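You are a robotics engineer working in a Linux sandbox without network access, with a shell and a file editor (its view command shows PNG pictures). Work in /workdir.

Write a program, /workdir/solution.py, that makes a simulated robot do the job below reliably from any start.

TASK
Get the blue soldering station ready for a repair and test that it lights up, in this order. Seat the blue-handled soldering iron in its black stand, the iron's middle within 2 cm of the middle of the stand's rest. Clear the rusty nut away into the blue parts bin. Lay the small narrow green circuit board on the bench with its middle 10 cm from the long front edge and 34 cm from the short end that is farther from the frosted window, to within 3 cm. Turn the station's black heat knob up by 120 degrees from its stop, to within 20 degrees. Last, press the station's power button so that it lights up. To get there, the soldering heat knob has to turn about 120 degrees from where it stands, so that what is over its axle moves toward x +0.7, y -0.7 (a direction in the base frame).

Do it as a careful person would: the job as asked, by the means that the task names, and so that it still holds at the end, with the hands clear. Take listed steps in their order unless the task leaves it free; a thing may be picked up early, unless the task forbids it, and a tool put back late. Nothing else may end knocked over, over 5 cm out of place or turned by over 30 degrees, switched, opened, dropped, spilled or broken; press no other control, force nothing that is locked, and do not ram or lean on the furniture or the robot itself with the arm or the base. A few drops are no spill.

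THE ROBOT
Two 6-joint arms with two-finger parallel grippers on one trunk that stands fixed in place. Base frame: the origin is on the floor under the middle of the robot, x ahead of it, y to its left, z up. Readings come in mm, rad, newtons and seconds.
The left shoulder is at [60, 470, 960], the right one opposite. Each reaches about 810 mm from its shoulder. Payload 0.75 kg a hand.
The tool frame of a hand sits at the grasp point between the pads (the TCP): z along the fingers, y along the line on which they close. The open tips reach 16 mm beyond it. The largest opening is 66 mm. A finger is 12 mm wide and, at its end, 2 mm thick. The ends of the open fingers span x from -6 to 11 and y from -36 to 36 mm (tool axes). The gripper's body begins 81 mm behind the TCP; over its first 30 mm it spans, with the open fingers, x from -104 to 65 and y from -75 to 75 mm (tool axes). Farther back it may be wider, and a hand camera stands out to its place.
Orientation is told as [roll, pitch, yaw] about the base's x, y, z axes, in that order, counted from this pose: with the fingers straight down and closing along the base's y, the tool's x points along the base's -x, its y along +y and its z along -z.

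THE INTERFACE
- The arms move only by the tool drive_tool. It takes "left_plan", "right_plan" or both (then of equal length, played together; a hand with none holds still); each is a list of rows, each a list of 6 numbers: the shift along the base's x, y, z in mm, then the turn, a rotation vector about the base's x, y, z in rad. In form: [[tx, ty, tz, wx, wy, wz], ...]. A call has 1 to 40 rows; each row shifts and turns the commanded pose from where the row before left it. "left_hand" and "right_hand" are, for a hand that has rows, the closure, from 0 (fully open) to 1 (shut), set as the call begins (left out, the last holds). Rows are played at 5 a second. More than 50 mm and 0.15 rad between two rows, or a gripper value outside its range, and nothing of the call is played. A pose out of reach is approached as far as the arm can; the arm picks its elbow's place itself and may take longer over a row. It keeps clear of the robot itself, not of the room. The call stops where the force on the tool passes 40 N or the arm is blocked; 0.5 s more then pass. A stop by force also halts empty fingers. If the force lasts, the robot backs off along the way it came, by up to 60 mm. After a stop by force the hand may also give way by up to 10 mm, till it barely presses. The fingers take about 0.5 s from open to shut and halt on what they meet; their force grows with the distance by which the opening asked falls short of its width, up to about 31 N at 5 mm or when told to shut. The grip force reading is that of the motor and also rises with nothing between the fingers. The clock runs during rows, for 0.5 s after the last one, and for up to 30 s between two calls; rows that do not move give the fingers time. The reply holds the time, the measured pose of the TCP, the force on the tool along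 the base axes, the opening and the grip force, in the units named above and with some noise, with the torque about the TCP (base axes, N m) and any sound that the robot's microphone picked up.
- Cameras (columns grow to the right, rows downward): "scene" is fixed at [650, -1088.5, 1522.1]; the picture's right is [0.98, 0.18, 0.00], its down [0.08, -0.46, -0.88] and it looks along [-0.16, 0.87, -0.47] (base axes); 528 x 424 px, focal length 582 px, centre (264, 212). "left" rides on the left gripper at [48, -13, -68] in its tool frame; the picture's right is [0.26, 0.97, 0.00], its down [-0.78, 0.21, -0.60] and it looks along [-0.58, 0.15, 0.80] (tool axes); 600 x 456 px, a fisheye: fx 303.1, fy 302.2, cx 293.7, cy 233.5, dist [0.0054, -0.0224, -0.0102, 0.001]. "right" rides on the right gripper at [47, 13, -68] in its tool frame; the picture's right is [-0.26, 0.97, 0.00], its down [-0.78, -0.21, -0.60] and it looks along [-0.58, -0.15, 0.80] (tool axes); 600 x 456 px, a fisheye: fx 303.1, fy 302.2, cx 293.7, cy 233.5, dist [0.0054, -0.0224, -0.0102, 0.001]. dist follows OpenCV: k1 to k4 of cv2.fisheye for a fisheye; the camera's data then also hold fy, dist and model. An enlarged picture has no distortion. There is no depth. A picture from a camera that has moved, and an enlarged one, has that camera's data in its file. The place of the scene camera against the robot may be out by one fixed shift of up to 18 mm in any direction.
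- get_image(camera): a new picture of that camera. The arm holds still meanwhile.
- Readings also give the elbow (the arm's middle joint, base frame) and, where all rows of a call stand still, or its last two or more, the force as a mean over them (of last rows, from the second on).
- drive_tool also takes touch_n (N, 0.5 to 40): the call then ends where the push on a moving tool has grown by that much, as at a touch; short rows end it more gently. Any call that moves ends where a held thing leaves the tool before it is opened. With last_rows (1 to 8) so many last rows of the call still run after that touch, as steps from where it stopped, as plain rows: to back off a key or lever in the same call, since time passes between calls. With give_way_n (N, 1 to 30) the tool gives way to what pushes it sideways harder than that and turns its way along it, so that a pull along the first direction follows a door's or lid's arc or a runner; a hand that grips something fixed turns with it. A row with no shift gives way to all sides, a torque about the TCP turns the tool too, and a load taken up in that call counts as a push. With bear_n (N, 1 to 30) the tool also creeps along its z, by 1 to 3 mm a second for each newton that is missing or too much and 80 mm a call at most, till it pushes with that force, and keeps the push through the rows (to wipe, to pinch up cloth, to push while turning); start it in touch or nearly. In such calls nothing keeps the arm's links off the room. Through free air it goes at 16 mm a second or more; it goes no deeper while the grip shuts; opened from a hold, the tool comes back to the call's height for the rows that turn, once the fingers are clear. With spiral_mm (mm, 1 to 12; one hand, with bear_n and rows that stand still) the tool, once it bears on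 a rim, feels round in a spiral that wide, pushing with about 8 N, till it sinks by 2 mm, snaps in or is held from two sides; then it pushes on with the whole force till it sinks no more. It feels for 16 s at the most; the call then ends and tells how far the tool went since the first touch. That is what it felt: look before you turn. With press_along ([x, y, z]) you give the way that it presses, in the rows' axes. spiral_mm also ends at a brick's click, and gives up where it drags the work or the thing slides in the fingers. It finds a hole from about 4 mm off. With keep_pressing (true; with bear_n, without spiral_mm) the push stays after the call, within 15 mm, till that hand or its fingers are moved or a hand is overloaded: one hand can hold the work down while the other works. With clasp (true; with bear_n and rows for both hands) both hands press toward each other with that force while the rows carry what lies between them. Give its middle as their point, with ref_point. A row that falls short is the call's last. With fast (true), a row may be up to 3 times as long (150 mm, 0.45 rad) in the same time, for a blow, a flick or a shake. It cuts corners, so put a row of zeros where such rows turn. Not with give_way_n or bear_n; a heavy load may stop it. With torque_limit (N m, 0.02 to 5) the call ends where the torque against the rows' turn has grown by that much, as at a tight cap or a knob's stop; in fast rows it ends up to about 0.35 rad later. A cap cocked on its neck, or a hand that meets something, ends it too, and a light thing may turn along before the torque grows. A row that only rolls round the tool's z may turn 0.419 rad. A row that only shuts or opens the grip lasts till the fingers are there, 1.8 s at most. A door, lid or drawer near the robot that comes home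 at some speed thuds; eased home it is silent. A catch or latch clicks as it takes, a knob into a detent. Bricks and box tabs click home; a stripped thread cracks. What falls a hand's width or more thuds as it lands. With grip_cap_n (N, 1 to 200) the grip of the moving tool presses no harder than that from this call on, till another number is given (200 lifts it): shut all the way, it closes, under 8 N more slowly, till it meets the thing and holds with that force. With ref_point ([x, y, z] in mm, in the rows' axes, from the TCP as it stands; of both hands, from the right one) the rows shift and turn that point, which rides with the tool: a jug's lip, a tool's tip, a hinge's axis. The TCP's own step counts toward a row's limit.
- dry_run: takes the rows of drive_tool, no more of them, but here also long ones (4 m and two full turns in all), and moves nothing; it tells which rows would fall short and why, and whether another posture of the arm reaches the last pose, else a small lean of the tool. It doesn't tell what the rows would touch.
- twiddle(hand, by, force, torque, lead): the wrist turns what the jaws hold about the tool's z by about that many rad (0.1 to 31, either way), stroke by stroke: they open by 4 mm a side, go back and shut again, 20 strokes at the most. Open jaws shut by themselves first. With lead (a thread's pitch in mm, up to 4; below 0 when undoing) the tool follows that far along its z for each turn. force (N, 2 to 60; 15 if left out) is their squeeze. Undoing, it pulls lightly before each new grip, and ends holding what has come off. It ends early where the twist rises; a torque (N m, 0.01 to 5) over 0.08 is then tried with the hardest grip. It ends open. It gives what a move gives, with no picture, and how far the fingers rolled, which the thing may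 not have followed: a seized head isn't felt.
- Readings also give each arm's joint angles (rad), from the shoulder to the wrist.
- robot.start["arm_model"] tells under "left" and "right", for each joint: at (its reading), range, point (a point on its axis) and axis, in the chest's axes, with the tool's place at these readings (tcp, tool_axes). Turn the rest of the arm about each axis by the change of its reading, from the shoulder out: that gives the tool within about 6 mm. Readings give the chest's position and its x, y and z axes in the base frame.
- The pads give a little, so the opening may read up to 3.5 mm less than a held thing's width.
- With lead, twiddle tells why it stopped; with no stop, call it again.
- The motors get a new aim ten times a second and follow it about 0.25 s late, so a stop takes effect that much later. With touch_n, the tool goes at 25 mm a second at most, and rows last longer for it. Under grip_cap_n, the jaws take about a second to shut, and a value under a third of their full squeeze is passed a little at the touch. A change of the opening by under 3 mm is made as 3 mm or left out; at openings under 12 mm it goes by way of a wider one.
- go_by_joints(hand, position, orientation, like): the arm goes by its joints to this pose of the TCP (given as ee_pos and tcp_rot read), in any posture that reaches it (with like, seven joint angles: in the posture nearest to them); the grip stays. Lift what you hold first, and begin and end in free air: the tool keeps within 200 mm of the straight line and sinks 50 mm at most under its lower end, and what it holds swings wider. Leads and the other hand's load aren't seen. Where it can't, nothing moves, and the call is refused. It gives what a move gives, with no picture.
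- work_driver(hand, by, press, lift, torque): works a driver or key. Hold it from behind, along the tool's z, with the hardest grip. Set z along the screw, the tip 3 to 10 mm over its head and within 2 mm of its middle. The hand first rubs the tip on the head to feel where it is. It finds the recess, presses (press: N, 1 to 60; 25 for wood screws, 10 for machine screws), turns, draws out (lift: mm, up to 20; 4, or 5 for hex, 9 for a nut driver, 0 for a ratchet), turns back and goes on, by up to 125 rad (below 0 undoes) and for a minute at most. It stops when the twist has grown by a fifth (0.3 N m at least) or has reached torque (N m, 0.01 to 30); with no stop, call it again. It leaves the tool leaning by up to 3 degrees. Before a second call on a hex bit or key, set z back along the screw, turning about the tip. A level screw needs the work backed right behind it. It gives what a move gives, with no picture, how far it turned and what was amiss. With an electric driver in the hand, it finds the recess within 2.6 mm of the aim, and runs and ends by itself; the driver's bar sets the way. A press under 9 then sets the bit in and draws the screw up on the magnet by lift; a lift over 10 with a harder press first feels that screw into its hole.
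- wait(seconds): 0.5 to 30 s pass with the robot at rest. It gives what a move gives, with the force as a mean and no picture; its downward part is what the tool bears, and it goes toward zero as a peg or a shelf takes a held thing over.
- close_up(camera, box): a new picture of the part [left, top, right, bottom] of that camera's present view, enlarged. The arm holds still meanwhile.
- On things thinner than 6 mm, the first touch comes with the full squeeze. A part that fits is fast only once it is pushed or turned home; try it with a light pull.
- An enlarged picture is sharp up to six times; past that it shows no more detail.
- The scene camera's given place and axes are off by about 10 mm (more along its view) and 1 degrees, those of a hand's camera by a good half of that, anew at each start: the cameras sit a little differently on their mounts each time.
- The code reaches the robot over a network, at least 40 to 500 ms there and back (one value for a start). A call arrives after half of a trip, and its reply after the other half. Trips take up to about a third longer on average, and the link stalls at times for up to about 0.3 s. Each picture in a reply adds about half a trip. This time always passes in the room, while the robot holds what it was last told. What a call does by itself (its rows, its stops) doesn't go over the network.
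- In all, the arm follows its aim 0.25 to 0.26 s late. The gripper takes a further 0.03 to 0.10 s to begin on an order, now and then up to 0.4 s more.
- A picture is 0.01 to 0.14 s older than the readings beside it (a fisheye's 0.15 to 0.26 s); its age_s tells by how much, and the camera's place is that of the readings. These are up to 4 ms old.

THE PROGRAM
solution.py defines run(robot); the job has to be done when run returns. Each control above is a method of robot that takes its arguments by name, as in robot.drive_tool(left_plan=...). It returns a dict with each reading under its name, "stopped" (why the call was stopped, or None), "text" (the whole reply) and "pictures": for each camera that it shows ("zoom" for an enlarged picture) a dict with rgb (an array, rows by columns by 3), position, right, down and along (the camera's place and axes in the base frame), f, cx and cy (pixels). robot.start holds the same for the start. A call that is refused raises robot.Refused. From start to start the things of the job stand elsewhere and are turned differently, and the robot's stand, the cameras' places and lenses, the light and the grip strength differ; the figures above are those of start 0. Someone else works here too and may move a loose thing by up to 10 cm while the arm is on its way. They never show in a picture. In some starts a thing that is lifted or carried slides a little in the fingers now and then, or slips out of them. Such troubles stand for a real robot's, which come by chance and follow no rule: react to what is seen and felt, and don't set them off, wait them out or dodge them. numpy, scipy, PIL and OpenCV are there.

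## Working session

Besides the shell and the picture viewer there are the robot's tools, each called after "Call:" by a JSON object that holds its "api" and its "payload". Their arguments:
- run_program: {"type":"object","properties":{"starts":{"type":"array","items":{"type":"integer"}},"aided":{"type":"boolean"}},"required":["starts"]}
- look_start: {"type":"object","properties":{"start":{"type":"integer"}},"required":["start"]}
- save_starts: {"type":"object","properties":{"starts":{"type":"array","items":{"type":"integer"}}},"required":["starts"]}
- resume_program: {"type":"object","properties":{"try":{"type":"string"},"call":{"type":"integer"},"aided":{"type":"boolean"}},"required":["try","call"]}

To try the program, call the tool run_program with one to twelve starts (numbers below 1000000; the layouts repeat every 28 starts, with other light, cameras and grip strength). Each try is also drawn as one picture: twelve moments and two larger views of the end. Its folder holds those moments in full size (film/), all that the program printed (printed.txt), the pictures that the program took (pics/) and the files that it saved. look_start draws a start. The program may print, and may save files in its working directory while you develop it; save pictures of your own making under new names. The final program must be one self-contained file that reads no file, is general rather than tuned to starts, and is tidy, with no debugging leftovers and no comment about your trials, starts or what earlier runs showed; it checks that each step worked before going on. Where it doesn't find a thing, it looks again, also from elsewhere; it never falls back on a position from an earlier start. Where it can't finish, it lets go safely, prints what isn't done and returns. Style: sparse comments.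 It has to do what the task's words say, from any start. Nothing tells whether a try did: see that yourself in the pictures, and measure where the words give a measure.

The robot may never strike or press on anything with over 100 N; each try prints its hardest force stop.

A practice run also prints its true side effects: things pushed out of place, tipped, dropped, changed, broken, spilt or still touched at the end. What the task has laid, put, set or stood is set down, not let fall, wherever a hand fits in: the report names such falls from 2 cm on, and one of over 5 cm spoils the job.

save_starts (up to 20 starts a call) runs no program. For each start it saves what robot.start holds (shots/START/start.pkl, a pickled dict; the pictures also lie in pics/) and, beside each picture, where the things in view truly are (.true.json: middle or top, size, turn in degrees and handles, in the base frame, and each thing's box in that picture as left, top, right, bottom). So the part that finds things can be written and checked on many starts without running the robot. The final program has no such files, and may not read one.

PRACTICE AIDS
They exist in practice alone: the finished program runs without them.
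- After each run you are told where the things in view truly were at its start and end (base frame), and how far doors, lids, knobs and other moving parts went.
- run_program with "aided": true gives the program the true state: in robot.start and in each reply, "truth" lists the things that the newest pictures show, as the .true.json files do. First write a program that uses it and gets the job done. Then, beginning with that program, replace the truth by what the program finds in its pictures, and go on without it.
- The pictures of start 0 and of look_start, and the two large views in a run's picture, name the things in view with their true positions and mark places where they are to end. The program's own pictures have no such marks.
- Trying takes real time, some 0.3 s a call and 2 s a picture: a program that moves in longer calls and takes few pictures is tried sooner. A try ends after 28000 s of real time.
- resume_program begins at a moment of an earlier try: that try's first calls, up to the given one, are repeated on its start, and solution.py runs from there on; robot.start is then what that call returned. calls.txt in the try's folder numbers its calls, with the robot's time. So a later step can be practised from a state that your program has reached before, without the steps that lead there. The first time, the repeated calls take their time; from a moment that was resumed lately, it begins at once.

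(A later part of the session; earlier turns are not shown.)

View /workdir/dev/b.png

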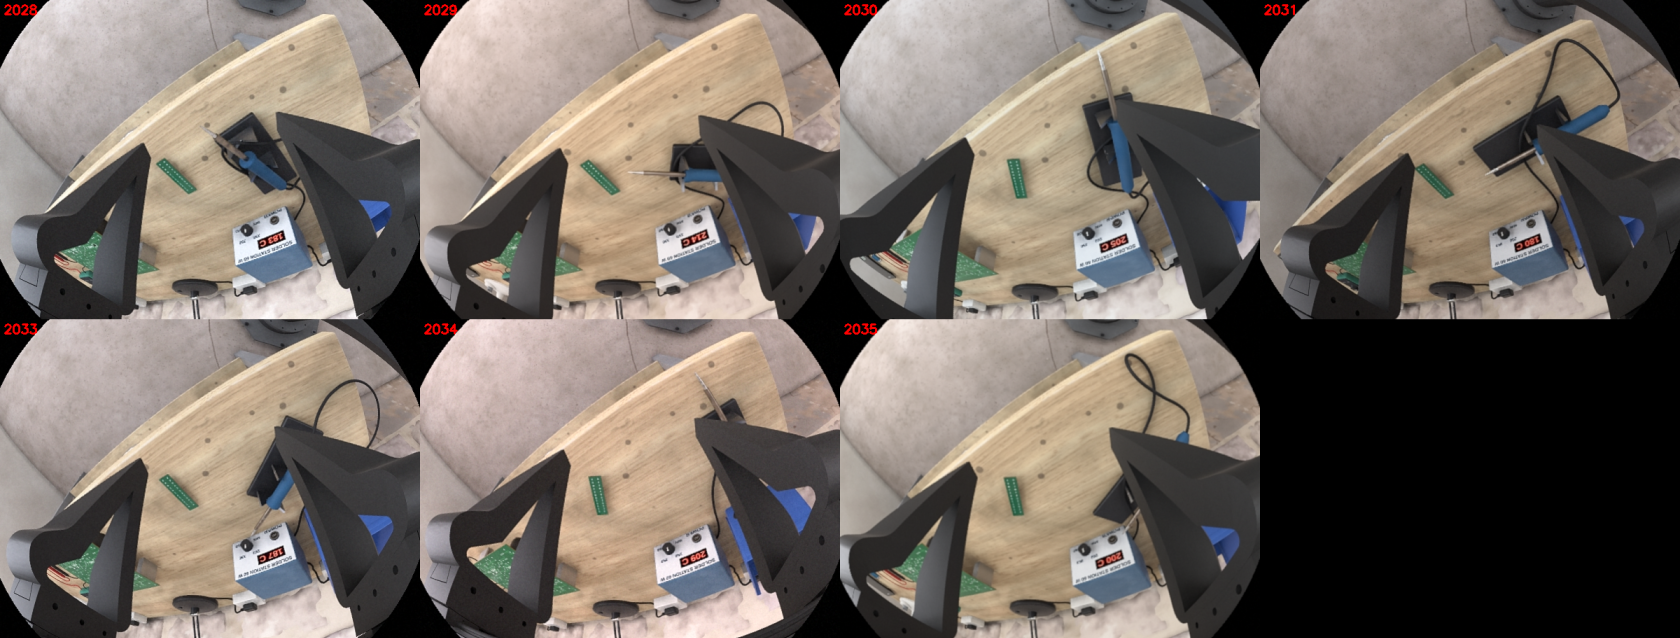

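```bash
cd /workdir; cat src/c_things.py
```

```text
# ---------------------------------------------------------------- finding things

def colours(view):
    red, blue, light = view.red, view.blue, view.light
    bluish = (blue - red > np.where(light < -1, 0.75, 0.52)) & (blue > 0.22) & (light > -2)
    grey = (np.abs(red + 0.1) < 0.2) & (np.abs(blue - 0.18) < 0.27) & ~view.wood & ~bluish
    brown = (red > 0.08) & (blue < 0.2) & (light < -0.55) & (light > -2)
    ground = cv2.morphologyEx(light, cv2.MORPH_OPEN, np.ones((9, 9)))
    return {"glint": grey & (light > ground + 0.4) & (ground < -0.8), "wood": view.wood, "green": (red < -0.3) & (blue < 0.12), "brown": brown,
            "steel": bluish & (blue < 0.26 - 0.7 * red), "navy": bluish & (blue >= 0.26 - 0.7 * red),
            "dark": (grey & (light < -0.6) | (light <= -2)) & ~brown, "pale": grey & (light >= -0.6)}


def box(x, y, z):
    return np.array(list(itertools.product(x, y, z)), float)


def rod(sections, n=12):
    """A round body along x, from (x, radius) pairs."""
    angles = np.arange(n) * 2 * np.pi / n
    return np.array([(x, r * np.cos(a), r * np.sin(a)) for x, r in sections for a in angles])


def mirrored(corners):
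    return [np.array(corners, float) * [1, s, 1] for s in (-1, 1)]


class Shape:
    """Convex parts, each with a score for every colour that may show where it appears."""

    def __init__(self, height, footprint, turns, solids, *layers, sides=1, detail=160, kind=None):
        self.kind = kind or self
        self.height, self.footprint, self.turns, self.sides, self.detail = height, np.array(footprint, float), turns, sides, detail
        self.solids = np.array(solids, float)
        self.scores = [scores for scores, _ in layers]
        self.parts = [(k + 1, part) for k, (_, parts) in enumerate(layers) for part in parts]
        self.corners = np.concatenate([part for _, part in self.parts])
        self.middle = np.array([self.footprint[:2].mean(), 0, 0])
        self.radius = np.linalg.norm(self.corners - self.middle, axis=1).max()
        self.bounds = self.corners.min(0), self.corners.max(0)


FOREIGN = {"wood": -1, "pale": -1, "green": -1, "brown": -1, "steel": -1, "navy": -1}
V_PLATES = [[(x + t, y, z) for t in (-2, 2) for y, z in ((0, -22), (22, -22), (22, 17), (0, -4))] for x in (-29, 26)]

IRON = Shape(11, (-101, 15, 10), 2, [[(-101, -11, -11), (15, 11, 11)], [(15, -4, -4), (103, 4, 4)]],
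             ({**FOREIGN, "steel": 1, "navy": 0, "pale": -0.3},
              [rod([(-101, 5), (-89, 10), (5, 10)]), rod([(5, 10), (11, 11.5), (15, 11.5)])]),
             ({"dark": 1.5, "wood": -1, "steel": -1}, [rod([(-114, 2.5), (-103, 2.5)], 6)]))
STAND = Shape(31, (-46, 104, 35), 2,
              [[(-46, -35, -31), (104, 35, -21)], [(-31, -22, -21), (-27, 22, 18)], [(24, -22, -21), (28, 22, 18)]],
              ({**FOREIGN, "dark": 1, "glint": -2, "steel": 0, "brown": 0}, [box((-46, 104), (-35, 35), (-31, -21))]),
              ({**FOREIGN, "dark": 1, "glint": 8, "wood": -2.5, "pale": -0.3, "steel": 0, "brown": 0}, [half for plate in V_PLATES for half in mirrored(plate)]))
NUT = Shape(6, (-11, 11, 11), 1, [[(-11, -11, -6), (11, 11, 6)]],
            ({**FOREIGN, "brown": 1, "dark": 0.3, "pale": 0.3}, [rod([(-6, 12), (6, 12)], 6)[:, [1, 2, 0]]]), sides=6)
BOARD = Shape(3.5, (-42, 42, 10), 1, [[(-42.5, -10, -3.5), (42.5, 10, 3.5)]],
              ({**FOREIGN, "green": 1, "pale": 0.3}, [box((-42.5, 42.5), (-10, 10), (1.5, 3.5))]), sides=2)
# How these two may lie after a fall.
NUT_ON_EDGE = Shape(10.5, (-11, 11, 6), 1, [[(-12, -6, -10.5), (12, 6, 10.5)]],
                    (NUT.scores[0], [NUT.corners @ rx(np.pi / 2)]), sides=2, kind=NUT)
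BOARD_UPTURNED = Shape(3.5, BOARD.footprint, 1, BOARD.solids,
                       ({**FOREIGN, "brown": 1, "dark": 0.1, "pale": 0}, [box((-42.5, 42.5), (-10, 10), (-3.5, -2))]),
                       ({**FOREIGN, "brown": 0.8, "dark": 0.8}, [box((-36, 36), (-5.5, 5.5), (0, 2))]), sides=2, kind=BOARD)
BIN = Shape(62, (-117, 117, 75), 2,
            [[(-117, -75, -62), (117, 75, -59)], [(-117, -75, -62), (117, -68, 63)], [(-117, 68, -62), (117, 75, 63)],
             [(-117, -75, -62), (-110, 75, 63)], [(110, -75, -62), (117, 75, 63)]],
            ({**FOREIGN, "navy": 1, "steel": 0.2, "pale": -0.15, "dark": 0.2},
             [box((-113, 113), (-71, 71), (-62, 0)), box((-116, -112), (-75, 75), (0, 63)),
              *mirrored([(x, y, z) for y in (70, 75) for x, z in ((-113, 0), (113, 0), (116, 63), (-116, 63))])]))
DISPLAY = (-10.3, 44.7), (29, 49.6)
CONTROLS = [rod([(-15.5, 10.5), (0, 10.5)], 24) + [0, -26, 0], rod([(-3, 8.3), (0, 8.3)], 24) + [0, 34, 0], box((0, 0), *DISPLAY)]
STATION = Shape(26, (0, 150, 65), 4, [[(0, -65, -26), (150, 65, 69)], [(-15, -37, -11), (0, -15, 11)]],
                ({**FOREIGN, "steel": 1, "navy": 0, "pale": -0.3}, [box((0, 150), (-65, 65), (-26, 69))]),
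                ({**FOREIGN, "pale": 1, "dark": -0.3, "steel": -0.3}, [box((0, 0), (-63, 63), (-24, 67))]),
                ({"dark": 2, "pale": -2, "wood": -2}, CONTROLS))
PANEL = Shape(26, (0, 0, 65), 1, STATION.solids, ({"dark": 1, "brown": 1, "glint": 1, "pale": -1, "wood": -1}, CONTROLS), detail=480)


class Thing:
    def __init__(self, shape, p, R, score=0.0, quality=0.0, seen=0.0):
        self.shape, self.p, self.R = shape, np.asarray(p, float), R
        self.score, self.quality, self.seen = score, quality, seen

    def world(self, X):
        return self.p + np.asarray(X) @ self.R.T

    def held_by(self, p, R):
        return Thing(self.shape, p + R @ self.p, R @ self.R)


def evidence(view, scores):
    return (sum(view.colours[name] * np.float32(score) for name, score in scores.items()) * view.seen).astype(np.float32)


class Cutout:
    """A view's evidence for a shape, redrawn without distortion around the place where it is expected."""

    def __init__(self, view, shape, centre):
        distance, size = np.linalg.norm(centre - view.p), shape.detail
        z = (centre - view.p) / distance
        x = unit(np.cross(view.R[:, 1], z))
        reach = np.tan(min(np.arcsin(min((1.1 * shape.radius + 15) / distance, 1)), 1.1))
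        self.p, self.R, self.f, self.size = view.p, np.c_[x, np.cross(z, x), z], size / 2 / reach, size
        self.weight = (distance / self.f) ** 2 * 200 / max(distance, 120)
        grid = (np.arange(size) - size / 2) / self.f
        px = view.pixel(view.p + np.dstack(np.meshgrid(grid, grid, [1.0])) @ self.R.T).astype(np.float32)
        layers = [evidence(view, scores) for scores in shape.scores] + [view.seen.astype(np.float32)]
        *self.layers, self.seen = [cv2.remap(layer, px, None, cv2.INTER_LINEAR) for layer in layers]

    def draw(self, shape, p, R):
        label = np.zeros((self.size, self.size), np.uint8)
        for layer, part in shape.parts:
            X = (part @ R.T + p - self.p) @ self.R
            px = X[:, :2] / np.maximum(X[:, 2:], 10) * self.f + self.size / 2
            cv2.fillConvexPoly(label, cv2.convexHull((px * 16).astype(np.int32)), layer, shift=4)
        return label

    def score(self, shape, p, R):
        label = self.draw(shape, p, R)
        return self.weight * sum(layer[label == k + 1].sum() for k, layer in enumerate(self.layers))


def fit(guess, views, moves=None, first_step=8.0):
    """Shift and turn a thing till its outline fits the views. Each move is a shift and a turn, for about 1 mm."""
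    shape = guess.shape
    if moves is None:
        spin = 1.5 / shape.radius * UP
        moves = [[*guess.R[:, 0], 0, 0, 0], [*guess.R[:, 1], 0, 0, 0], [*np.cross(guess.R @ shape.middle, spin), *spin]]
    moves = np.array(moves, float)
    cutouts = [Cutout(view, shape, guess.world(shape.middle)) for view in views]
    cutouts = [c for c in cutouts if c.seen[c.draw(shape, guess.p, guess.R) > 0].any()]

    def pose(x):
        return guess.p + x @ moves[:, :3], Rotation.from_rotvec(x @ moves[:, 3:]).as_matrix() @ guess.R

    def score(x):
        return sum(c.score(shape, *pose(x)) for c in cutouts)

    x, step = np.zeros(len(moves)), first_step
    best, ways = score(x), [np.array(w) for w in itertools.product((-1, 0, 1), repeat=len(moves)) if 0 < np.abs(w).sum() < 3]
    for _ in range(40):
        before = best
        for way in ways:
            value = score(x + step * way)
            if value > best:
                best, x = value, x + step * way
        step /= 1 if best > before else 2
        if step < 0.4:
            break
    if first_step > 2 and np.abs(x).max() > 6:
        # Scores can be compared only where the cutouts are centred on the things.
        return fit(Thing(shape, *pose(x)), views, moves, 2.0)
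    shown = [(c, c.seen[c.draw(shape, *pose(x)) > 0]) for c in cutouts]
    area = sum(c.weight * seen.sum() for c, seen in shown)
    return Thing(shape, *pose(x), best, best / (area + 1e-6), max([seen.mean() for _, seen in shown if seen.size], default=0))


def settled(iron, views):
    """The iron refitted with every freedom but its roll."""
    shifts = [[*axis, 0, 0, 0] for axis in iron.R.T]
    return fit(iron, views, shifts + [[*np.cross(axis, 0.9 * iron.R[:, 0]), *axis / 50] for axis in iron.R.T[1:]], 2.0)


def streak(view, iron):
    """How clearly a straight bright line shows where the iron's shaft would be."""
    side = unit(np.cross(iron.R[:, 0], view.p - iron.p))
    X = iron.p + np.arange(22, 76)[:, None, None] * iron.R[:, 0] + np.linspace(-10, 10, 41)[:, None] * side
    rows = cv2.remap(view.light, view.pixel(X).astype(np.float32), None, cv2.INTER_LINEAR)
    rows = rows[view.sample(view.seen, X[:, 10:31]).all(1)]
    if len(rows) < 15:
        return 0.02
    across = np.median(rows, 0)
    return max(across[k] - max(across[k - 8:k].min(), across[k + 1:k + 9].min()) for k in range(12, 29))


def reverse(thing, views):
    return fit(Thing(thing.shape, thing.world(2 * thing.shape.middle), thing.R @ rz(np.pi)), views, first_step=4.0)


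def headed(iron, views):
    """The iron, or its reverse if the shaft shows at the other end."""
    return max(iron, reverse(iron, views), key=lambda iron: max(streak(view, iron) for view in views) + 2 * iron.quality)


def fit_raised(old, stand, views):
    """The iron on or beside its stand. One picture does not tell its height, so then it keeps the one it had."""
    fits = [fit(Thing(IRON, old.p, rz(bearing(old.R[:, 0])) @ ry(-np.arcsin(old.R[2, 0]))), views, first_step=4.0)]
    if len(views) == 1:
        return fits[0]
    lying = stand.R @ rz(np.pi * (stand.R[:, 0] @ old.R[:, 0] < 0))
    for ahead, dip in ((40, 0.1), (22, -0.3)):
        R = lying @ ry(dip)
        lever = ahead * R[:, 0]
        moves = [[*R[:, 0], 0, 0, 0]] + [[*np.cross(axis, lever) / 50, *axis / 50] for axis in (R[:, 1], UP)]
        fits.append(fit(Thing(IRON, stand.p + lying @ [-28, 0, 9] + lever, R), views, moves, 4.0))
    return settled(max(fits, key=lambda iron: iron.score), views)


def plan_grid(cell, height):
    axes = [MAP_ORIGIN[i] + np.arange(0, MAP_SIZE[i], cell) for i in (0, 1)]
    return np.dstack(np.meshgrid(*axes, [height]))


def search(shape, views, allowed, height, tries=3):
    """The best fit among the places where the plan view at that height resembles the shape's footprint."""
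    cell = 2 if shape.radius < 100 else 4
    X = plan_grid(cell, TOP + height)
    votes = sum(view.sample(evidence(view, shape.scores[0]), X) for view in views)
    plan = (votes / (0.3 + sum(view.sample(view.seen, X) * 1.0 for view in views))).astype(np.float32)
    back, front, side = shape.footprint
    length = (front - back) / 2
    span = np.arange(-(n := int(np.hypot(length, side) + 14) // cell), n + 1) * cell
    yaws, maps = np.arange(0, np.pi, np.pi / 24 if shape.sides < 6 else np.pi), []
    for yaw in yaws:
        local = np.abs(np.dstack(np.meshgrid(span, span)) @ rz(yaw)[:2, :2]) - [length, side]
        inner, ring = local.max(2) <= 0, (local.max(2) > 3) & (local.max(2) < 13)
        maps.append(cv2.filter2D(plan + 1, -1, inner / inner.sum() - 0.8 * ring / ring.sum()))
    strength, found = np.max(maps, 0) * allowed(X), []
    for _ in range(tries):
        at = np.unravel_index(strength.argmax(), strength.shape)
        if strength[at] < 0.3:
            break
        yaw = yaws[np.argmax([m[at] for m in maps])]
        turned = [rz(yaw + 2 * np.pi * k / shape.turns) for k in range(shape.turns)] + [rz(yaw + np.pi / 6)] * (len(yaws) == 1)
        fits = [fit(Thing(shape, [*(X[at] - R @ shape.middle)[:2], TOP + shape.height], R), views) for R in turned]
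        best = max(fits, key=lambda thing: thing.score)
        found.append((best.quality + strength[at], best))
        if found[-1][0] > 1.9:
            break
        strength[np.linalg.norm(X - X[at], axis=2) < length + 10] = 0
    return max(found, key=lambda pair: pair[0], default=(0, None))[1]


def find_bench(views, station):
    """The corner nearest to the robot, and axes along the long front edge, into the depth and up."""
    X = plan_grid(2, TOP)
    wood = np.sum([view.sample(morph(view.wood & view.seen, cv2.MORPH_OPEN, 5), X) for view in views], 0)
    floor = np.sum([view.sample(morph(view.colours["pale"] & view.seen, cv2.MORPH_OPEN, 5), X) for view in views], 0)
    # The bench's side and its shelf are of wood too, but where they show, some other view sees the floor.
    rim = X[morph((wood > 0) & (floor == 0), cv2.MORPH_OPEN, 9) & morph(floor > 0, cv2.MORPH_DILATE, 7)]
    core = X[morph(wood - 2 * floor >= 3, cv2.MORPH_OPEN, 21)]

    def edge(normal):
        count, bins = np.histogram(rim @ normal, np.percentile(core @ normal, 3) + np.arange(-200, 30, 1.0))
        count = np.convolve(count, np.ones(7), "same")
        return count.max(), bins[count.argmax()] - 1

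    if len(core):
        R = max((rz(np.radians(a) - np.pi / 2) @ station.R for a in np.arange(-15, 15, 0.25)),
                key=lambda R: edge(R[:, 0])[0] + edge(R[:, 1])[0])
        (end, u), (front, v) = edge(R[:, 0]), edge(R[:, 1])
        if end > 40 and front > 100:
            return R @ [u, v, TOP], R
    return None


def hidden_by(thing, eye, X):
    """Whether the thing's bounding box lies between the eye and the points X."""
    start, way = (eye - thing.p) @ thing.R, (X - eye) @ thing.R + 1e-9
    ends = np.stack([(bound - start) / way for bound in thing.shape.bounds])
    near, far = ends.min(0).max(-1), ends.max(0).min(-1)
    return (near < far) & (near < 1)


def distance_to(thing, X, solids=None):
    """Signed distance from the thing's solid boxes, or from the given ones."""
    local = (X - thing.p) @ thing.R
    out = []
    for low, high in thing.shape.solids if solids is None else solids:
        beyond = np.maximum(low - local, local - high)
        out.append(np.linalg.norm(np.maximum(beyond, 0), axis=-1) + np.minimum(beyond.max(-1), 0))
    return np.min(out, 0)


def outline(view, things):
    mask = np.zeros(view.seen.shape, np.uint8)
    for thing in things:
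        for _, part in thing.shape.parts:
            px = view.pixel(thing.world(wire(part)))
            if np.abs(px).max() < 1200:
                cv2.fillConvexPoly(mask, cv2.convexHull(px.astype(np.int32)), 1)
    return mask > 0


def without(view, things):
    """The view with these things blanked out."""
    view = copy.copy(view)
    view.seen = view.seen & ~(morph(outline(view, things), cv2.MORPH_DILATE, 13) & ~view.wood)
    return view


def lead_marks(view, things):
    """For each pixel, the angle to the middle of the nearest thin dark line, and that to anything dark or hidden."""
    bright = np.where(view.seen, view.light + np.maximum(view.blue, 0), -3).astype(np.float32)
    around = cv2.morphologyEx(bright, cv2.MORPH_CLOSE, cv2.getStructuringElement(cv2.MORPH_ELLIPSE, (21, 21)))
    thin = (bright < around - 0.4) & (bright < -0.45) & (view.light < -0.78)
    black = [Thing(PANEL, t.p, t.R) if t.shape is STATION else t for t in things if t.shape not in (IRON, BOARD, BIN)]
    thin &= view.seen & ~view.colours["green"] & ~view.colours["brown"] & ~morph(outline(view, black), cv2.MORPH_DILATE, 5)
    depth = blur(cv2.distanceTransform(thin.astype(np.uint8), cv2.DIST_L2, 3), 0.8)
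    middle = thin & (depth > cv2.dilate(depth, np.ones((5, 5))) - 0.6)
    return [cv2.distanceTransform((~mask).astype(np.uint8), cv2.DIST_L2, 3) / view.camera.f[0] for mask in (middle, thin | (bright < -0.7))]


def thinned(X):
    for _ in range(2):
        X = np.array([X[near].mean(0) for near in cKDTree(X).query_ball_point(X, 10)])
    return X


def bridges(X):
    """Curves between the strands' ends that face each other; the lead does not show where it touches a dark thing."""
    ends, curves = [], [X[:0]]
    for point, near in zip(X, cKDTree(X).query_ball_point(X, 18)):
        rays = [unit(point - other) for other in X[near] if np.linalg.norm(point - other) > 7]
        if rays and np.linalg.norm(np.mean(rays, 0)) > 0.9 and all(np.linalg.norm(point - end) > 2 for end, _ in ends):
            ends.append((point, unit(np.mean(rays, 0))))
    t = np.linspace(0, 1, 13)[:, None]
    for (a, from_a), (b, from_b) in itertools.combinations(ends, 2):
        length = np.linalg.norm(b - a)
        if length < 60 and min(from_a @ (b - a), from_b @ (a - b)) > 0.6 * length:
            curves.append(a + t * t * (3 - 2 * t) * (b - a) + length * t * (1 - t) * ((1 - t) * from_a + t * from_b))
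    return np.concatenate(curves)


def joined(X):
    """The points that form long strands, with the short gaps between them filled."""
    links = minimum_spanning_tree(cKDTree(X).sparse_distance_matrix(cKDTree(X), 46)).tocoo()
    label = connected_components(links, directed=False)[1]
    long = np.isin(label, [k for k in np.unique(label) if np.linalg.norm(np.ptp(X[label == k], axis=0)) > 45])
    gaps = long[links.row] & (links.data > 8)
    return np.concatenate([X[long], bridges(X[long]), *np.linspace(X[links.row[gaps]], X[links.col[gaps]], 9)[1:-1]])


def skirting(X, nut):
    """The lead's points, with those that would lie in the nut moved out beside it."""
    outward = (X - nut.p) * [1, 1, 0]
    distance = np.linalg.norm(outward, axis=1, keepdims=True) + 1e-9
    return X + outward / distance * np.maximum(0, 13 - distance) * (X[:, 2:] < TOP + 25)


def trace_lead(views, corner, axes, things):
    """Points that look like a thin dark line from several places, like nothing else from any, and explain those lines best."""
    grid = np.stack(np.meshgrid(np.arange(-80, 420, 4.0), np.arange(-80, 420, 4.0), np.arange(-38, 150, 4.0)), -1)
    X = (corner + grid[(grid[..., 2] > 0) | (grid[..., :2].min(-1) < 0)] @ axes.T).astype(np.float32)
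    marks = [lead_marks(view, things) for view in views]
    for view, (_, blocked) in zip(views, marks):
        X = X[view.sample(blocked * view.wood, X) * np.linalg.norm(X - view.p, axis=1) < 3.5]
    X = X[np.min([distance_to(thing, X) for thing in things], 0) > 2]
    hits, sight, denied = [], np.zeros(X.shape), False
    for view, (line, blocked) in zip(views, marks):
        reach = np.linalg.norm(X - view.p, axis=1)
        hits.append(np.maximum(0, 1 - ((1 - view.sample(1 - line, X)) * reach / 4.5) ** 2))
        denied |= ~np.any([hidden_by(thing, view.p, X) for thing in things], 0) & (view.sample(blocked, X) * reach > 3.5)
        sight += hits[-1][:, None] * (X - view.p) / reach[:, None]
    votes = np.sum(hits, 0)
    keep = ~denied & (votes > 1.4) & (np.linalg.norm(sight, axis=1) < 0.985 * votes)
    X, votes, wins = X[keep], votes[keep], 0
    for view, hit in zip(views, np.array(hits)[:, keep] > 0.3):
        best = np.zeros(view.seen.shape, np.float32)
        np.maximum.at(best, tuple(np.rint(view.pixel(X[hit])).astype(int).T[::-1]), votes[hit])
        wins += hit & (votes > view.sample(cv2.dilate(best, np.ones((7, 7))), X) - 0.35)
    return joined(thinned(X[wins >= 2])) if np.any(wins >= 2) else X[:0]
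```

```bash
cd /workdir; cat dev/build.sh; cat dev/wrap.py; cat dev/seq.py; ls runs | grep -E "start(16|44|72|100|128|1024|1108)$"; cat src/d_arm.py
```

```text
#!/bin/bash
# build.sh [final]: the practice build sends its chatter to trace.txt
cd /workdir
if [ "$1" = final ]; then cat src/*.py > solution.py; else
{ cat src/*.py; sed 's/\bprint(/_say(/g' dev/wrap.py; cat <<'PY'
def _say(*a):
    with open('trace.txt','a') as f: print(*a,file=f)
PY
} > solution.py; fi
python3 -c "exec(open('solution.py').read())"


# ===== practice wrapper (not part of the final program)
import pickle as _pk, time as _time, traceback as _tb
np.set_printoptions(precision=1, suppress=True, linewidth=200)
_WATCH=('soldering iron','iron stand','rusty nut','green circuit board')
class _Proxy:
    def __init__(s, robot): s.r=robot; s.start=robot.start; s.Refused=robot.Refused; s.log=[('start',{},s.strip(robot.start))]
    def strip(s,o):
        o=dict(o); o['pictures']={k:{a:b for a,b in p.items() if a!='rgb'} for k,p in o.get('pictures',{}).items()}; return o
    def __getattr__(s,name):
        def call(**k):
            try: o=getattr(s.r,name)(**k)
            except s.Refused as e:
                s.log.append((name,k,{'refused':str(e)})); print('REFUSED',name,e); raise
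            s.log.append((name,k,s.strip(o)))
            if 'truth' in o and name=='get_image': print(len(s.log)-1,'TRUTH',*[f"{t['name'][-12:]} {t.get('centre') or t.get('top')} {t.get('yaw','')} {t.get('foot_top_z','')}" for t in o['truth'] if t['name'] in _WATCH])
            if o.get('stopped'): print(len(s.log)-1,'STOP',o['stopped'][:200],[o.get(h+'_force') for h in ('left','right')])
            return o
        return call
_P=[None]
_print=print
def print(*a,**k):
    _print(*a,**k)
    if a and isinstance(a[0],str) and a[0].startswith(('Stopped','The hand')): _print(_tb.format_exc())
def _n(): return len(_P[0].log)-1
def _hook(cls,name,after,before=lambda *a,**k:None):
    f=getattr(cls,name)
    def g(*a,**k):
        b=before(*a,**k); r=f(*a,**k); after(r,b,*a,**k); return r
    setattr(cls,name,g)
_hook(Workplace,'locate',lambda r,b,s,arm,view:print(_n(),'locate',arm.side,r,'jump',arm.pose[0]-b[0],np.degrees(rotvec(arm.pose[1]@b[1].T))),lambda s,arm,view:arm.pose)
def _f(r,b,s,shape,*a):
    t=s.things.get(shape)
    print(_n(),'find',NAMES[shape],r,*(((t.p-s.corner)@s.axes,'yaw %.0f q %.2f seen %.2f'%(np.degrees(np.arctan2(t.R[1,0],t.R[0,0]))+45,t.quality,t.seen)+('' if t.shape is shape else ' FALLEN'),'moved',None if b is None else (t.p-b.p)@s.axes) if t else ()))
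_hook(Workplace,'find',_f,lambda s,shape,*a:s.things.get(shape))
def _fo(r,b,s,path,*a,**k):
    print(_n(),'  move',s.side,len(path),'calls',_n()-b,'at',s.pose[0].round(),'err',s.pose[0]-fk(s.side,path[-1])[0],'F',np.round(_P[0].log[-1][2].get(s.side+'_force',0)),'gap %.1f'%s.gap,r or '')
_hook(Arm,'follow',_fo,lambda *a,**k:_n())
_hook(Arm,'set_gap',lambda r,b,s,gap,**k:print(_n(),'  gap',gap,'->',s.gap,s.squeeze))
def _st(r,b,s,arm,*poses,**k): pass
def _way(name):
    def a(w,b,s,*x,**k):
        if w and not _depth: print(_n(),name,'cost %.1f gap %d'%(w.cost,w.gap),'z',w.R[:,2]@s.axes*10,'x',w.R[:,0]@s.axes*10)
    f=getattr(Job,name)
    def g(s,*x,**k):
        _depth.append(1)
        try: w=f(s,*x,**k)
        finally: _depth.pop()
        a(w,None,s); return w
    setattr(Job,name,g)
_depth=[]
for _name in [n for n in vars(Job) if n.endswith('_way')]: _way(_name)
_hook(Job,'iron_offset',lambda r,b,s,*a:print(_n(),'iron_offset',(s.things[IRON].p-s.things[STAND].p)@s.things[STAND].R,'strayed %.0f'%s.strayed(s.things[STAND]),s.things.get(IRON) and ('q %.2f'%s.things[IRON].quality,'dir',s.things[IRON].R[:,0]@s.things[STAND].R*10)))
_hook(Workplace,'check_load',lambda r,b,s,arm,view:print(_n(),'load',NAMES[b.shape.kind],'was',b.p,'now',arm.load.p,'turn',np.degrees(rotvec(arm.load.R@b.R.T)),'q %.2f'%arm.load.quality,'KEPT' if arm.load is b else ''),lambda s,arm,view:arm.load)
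_hook(Job,'pointer',lambda r,b,s,*a:print(_n(),'pointer',r and np.degrees(r)))
_hook(Job,'lit',lambda r,b,s,*a:print(_n(),'lit',r))
_run=run
def run(robot):
    p=_P[0]=_Proxy(robot); t=_time.time()
    try: _run(p)
    except Exception: print(_tb.format_exc())
    print('calls',len(p.log),'real',round(_time.time()-t),'cpu',round(_time.process_time()))
    _pk.dump(p.log,open('log.pkl','wb'))
_hook(Job,'shows_nut',lambda r,b,s,*a:print(_n(),'shows_nut',r))
for _name in ('make_room','seat_iron','bin_nut','lay_board','turn_knob','switch_on','review','slide','hunt','set_down','move_aside','free_lead','stow','scan','uncover_board'):
    _hook(Job if hasattr(Job,_name) else Workplace,_name,lambda *a,**k:None,lambda *a,_name=_name,**k:print(_n(),'#####',_name,*[NAMES[x] for x in a if isinstance(x,Shape)]))
_hook(Job,'snared',lambda r,b,s,arm:print(_n(),'snared',r,'near %.0f gate %.1f'%(s.near_lead(arm.load.held_by(*arm.pose)),s.snare(*arm.pose,arm.gap+10))))
_hook(Job,'stays',lambda r,b,s,*a:print(_n(),'stays',r))
import sys,glob,re,pickle,numpy as np
for d in [d for a in sys.argv[1:] for d in sorted(glob.glob(f'/workdir/runs/{a}'),key=lambda d:(d.split('_')[0],int(d.split('start')[1])))]:
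    out=[];T={}
    for l in open(d+'/trace.txt'):
        if 'TRUTH' in l:
            for n,v,y in re.findall(r'(iron|stand) \[([^\]]*)\] (-?[\d.]+)',l.replace('iron stand','stand')): T[n]=(np.array(eval(v)),float(y))
        m=re.search(r'##### (free_lead|bin_nut|lay_board|turn_knob|switch_on|slide iron|set_down|seat_iron)',l)
        if m: out.append({'free_lead':'FL','bin_nut':'|N','lay_board':'|B','turn_knob':'|K','switch_on':'|S','slide iron':'drag','set_down':'sd','seat_iron':'|I'}[m[1]])
        if 'iron_offset' in l:
            m=re.search(r'iron_offset \[([^\]]*)\]',l); b=np.linalg.norm([float(x) for x in m[1].split()]) if m else -1
            if len(T)==2:
                o=T['iron'][0]-T['stand'][0]; yaw=(T['iron'][1]-T['stand'][1])%180-90
                out.append(f'{np.linalg.norm(o):.0f}({b:.0f})z{o[2]:.0f}'+(f'y{yaw:.0f}' if abs(yaw)>5 else ''))
            else: out.append(f'({b:.0f})')
    print(d.split('/')[-1].replace('start',''),*out)
009_start16
015_start16
017_start16
018_start16
020_start16
021_start16
023_start16
026_start72
029_start128
032_start1108


# ---------------------------------------------------------------- arms

LOWER, UPPER_LIMIT = np.array([-2.5, -1.5, 0.33, -2.6, 0.25, -2.9]), np.array([2.5, 1.19, 2.7, 2.6, 2.16, 2.9])
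OPEN = 66.0


def eased(n):
    t = np.arange(1, n + 1) / n
    return 0.4 * t + 0.6 * t * t * (3 - 2 * t)


def span(first, second):
    """Distance and angle between two poses."""
    return np.linalg.norm(first[0] - second[0]), np.linalg.norm(rotvec(first[1] @ second[1].T))


class Arm:
    """Moves to true poses: it allows for the joints' offsets, found by the camera, and for their friction."""

    def __init__(self, robot, side):
        self.robot, self.side = robot, side
        self.camera = Camera(robot.start["pictures"][side], read_pose(side, robot.start))
        self.clicks = 0
        self.note(robot.start)
        self.aim, self.adrift, self.closure = self.read, True, 0.0
        self.offset, self.doubt, self.checked_at = np.zeros(6), offset_doubt(side, self.read, 0.06, 8), self.read
        self.load = None

    def note(self, reply):
        self.read = ik(self.side, *read_pose(self.side, reply))
        self.gap, self.squeeze = reply[self.side + "_finger_gap"], reply[self.side + "_finger_force"]
        self.clicks += str(reply.get("heard")).count("click")

    @property
    def q(self):
        return self.read + self.offset

    @property
    def pose(self):
        return fk(self.side, self.q)

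    def solve(self, p, R):
        q = ik(self.side, np.asarray(p, float), R)
        return q if q is not None and (q - self.offset > LOWER).all() and (q - self.offset < UPPER_LIMIT).all() else None

    def slack(self, q):
        """By how much each joint stays above its command when it last moved up, and when it last moved down."""
        lever = sum(np.hypot(*(p - SHOULDER[self.side])[:2]) for p in chain(self.side, q)[:3]) / 300
        return np.array([[-2.6, 3.5 * lever - 9.4, 2, -2, -2, -3], [2.6, 8.6 * lever + 10.6, 14, 2, 4, 3]]) / 1000

    def drive(self, aims, **options):
        """Command these joint angles in turn. Returns why the arm stopped short, or None."""
        poses = [fk(self.side, self.aim)]
        for start, end in zip([self.aim, *aims], aims):
            shift, angle = span(fk(self.side, start), fk(self.side, end))
            poses += [fk(self.side, q) for q in np.linspace(start, end, 2 + int(max(shift / 45, angle / 0.13)))[1:]]
        poses += [poses[-1]] * 2
        rows = [[*map(float, b[0] - a[0]), *map(float, rotvec(b[1] @ a[1].T))] for a, b in zip(poses, poses[1:])]
        for k in range(0, len(rows), 40):
            reply = self.robot.drive_tool(**{self.side + "_plan": rows[k:k + 40], self.side + "_hand": self.closure}, **options)
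            self.note(reply)
            if reply["stopped"] or "out of reach" in reply["text"]:
                self.aim, self.adrift = self.read - 0.7 * self.slack(self.read).mean(0), True
                return reply["stopped"] or "out of reach"
        self.aim = aims[-1]
        return None

    def follow(self, path, within=np.inf, tries=4, **options):
        """Go through these true joint angles, and correct till the TCP is within that many mm of the last."""
        path, stops, bias = np.array(path), 0, np.zeros(6)
        while tries:
            q, lag, aims = self.read, self.read - self.aim, []
            for target in path - self.offset:
                limits = self.slack(target) + bias
                lag, q = np.clip(lag - 8 * (target - q), *limits), target
                aims.append(target - lag)
            stopped = self.drive(aims, **options)
            if stopped:
                # In a stretched arm friction alone can read as too much force, so such a stop earns a few more tries.
                stops += 1
                if stops > 4 or self.read[2] > 0.76 or "passed its limit" not in stopped:
                    return stopped
                path, within = path[np.linalg.norm(path - self.q, axis=1).argmin():], min(within, 4)
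                continue
            pinned, error = np.isclose(lag, limits).any(0), span(self.pose, fk(self.side, path[-1]))[0]
            if self.adrift:
                # After a stop the command is not known; the way the arm comes to rest tells it.
                self.aim, self.adrift = self.aim + pinned * (self.read - q), error > 3 or not pinned[1]
            else:
                bias = bias + 0.7 * pinned * (self.read - q)
            if error < within:
                break
            path, tries = path[-1:], tries - 1
        return None

    def glide(self, start, end, step=25):
        shift, angle = span(fk(self.side, start), fk(self.side, end))
        n = 1 + int(1.3 * max(shift / step, angle / 0.1, np.abs(end - start).max() / 0.13))
        return list(start + eased(n)[:, None] * (end - start))

    def line(self, start, end, step=8):
        """Joint angles along the straight way between two poses, or None if some are out of reach."""
        shift, angle = span(start, end)
        swing = rotvec(end[1] @ start[1].T)
        path = [self.solve(start[0] + t * (end[0] - start[0]), Rotation.from_rotvec(t * swing).as_matrix() @ start[1])
                for t in eased(1 + int(max(shift / step, angle / 0.06)))]
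        return None if any(q is None for q in path) else path

    def jump(self, p, R):
        angles = Rotation.from_matrix(R @ DOWN).as_euler("xyz")
        self.robot.go_by_joints(hand=self.side, position=[*map(float, p)], orientation=[*map(float, angles)])
        self.note(self.robot.wait(seconds=0.5))
        self.aim, self.adrift = ik(self.side, np.asarray(p, float), R), False

    def set_gap(self, gap):
        self.closure = float(np.clip(1 - gap / OPEN, 0, 1))
        self.drive([self.aim] * 3)

    def snap(self):
        return self.robot.get_image(camera=self.side)["pictures"][self.side]["rgb"], self.read, self.gap

    def calibrate(self, shots):
        images = [shot[0] for shot in shots]
        self.camera.learn_tint(images)
        return self.camera.calibrate(images, np.mean([shot[2] for shot in shots]))

    def view(self, shot):
        return View(self.side, self.camera, *shot, self.offset)


def padded(low, high, radius):
    """Balls that fill a box: centres and radii."""
    axes = []
    for a, b in zip(low, high):
        inset = min(radius, (b - a) / 2)
        axes.append(np.linspace(a + inset, b - inset, 1 + int(np.ceil((b - a - 2 * inset) / (1.3 * radius + 2)))))
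    return np.array([(*centre, radius) for centre in itertools.product(*axes)])


@functools.lru_cache(maxsize=None)
def hand_balls(side, gap):
    y = 13 if side == "right" else -13
    balls = [padded((-23, -75, -96), (31, 75, -70), 11), [(54, y, -78, 13), (38, y, -85, 12)],
             padded((-112, -24, -135), (-64, 24, -93), 14), padded((-64, -24, -135), (22, 24, -98), 17),
             [(0, 0, z, 32) for z in (-150, -175, -200)]]
    for z in (15, 12, 8, 3, -3, -10, -18, -27, -37, -48, -60):
        x0, x1, y0, y1 = (np.interp(-z, -FINGER[:, 0], column) for column in FINGER.T[1:])
        slab = padded((x0, y0 + gap / 2, z), (x1, y1 + gap / 2, z), min((y1 - y0) / 2, 7))
        balls += [slab, slab * [1, -1, 1, 1]]
    return np.concatenate(balls)
```

```bash
cd /workdir; dev/build.sh
```

```text
(no output)
```

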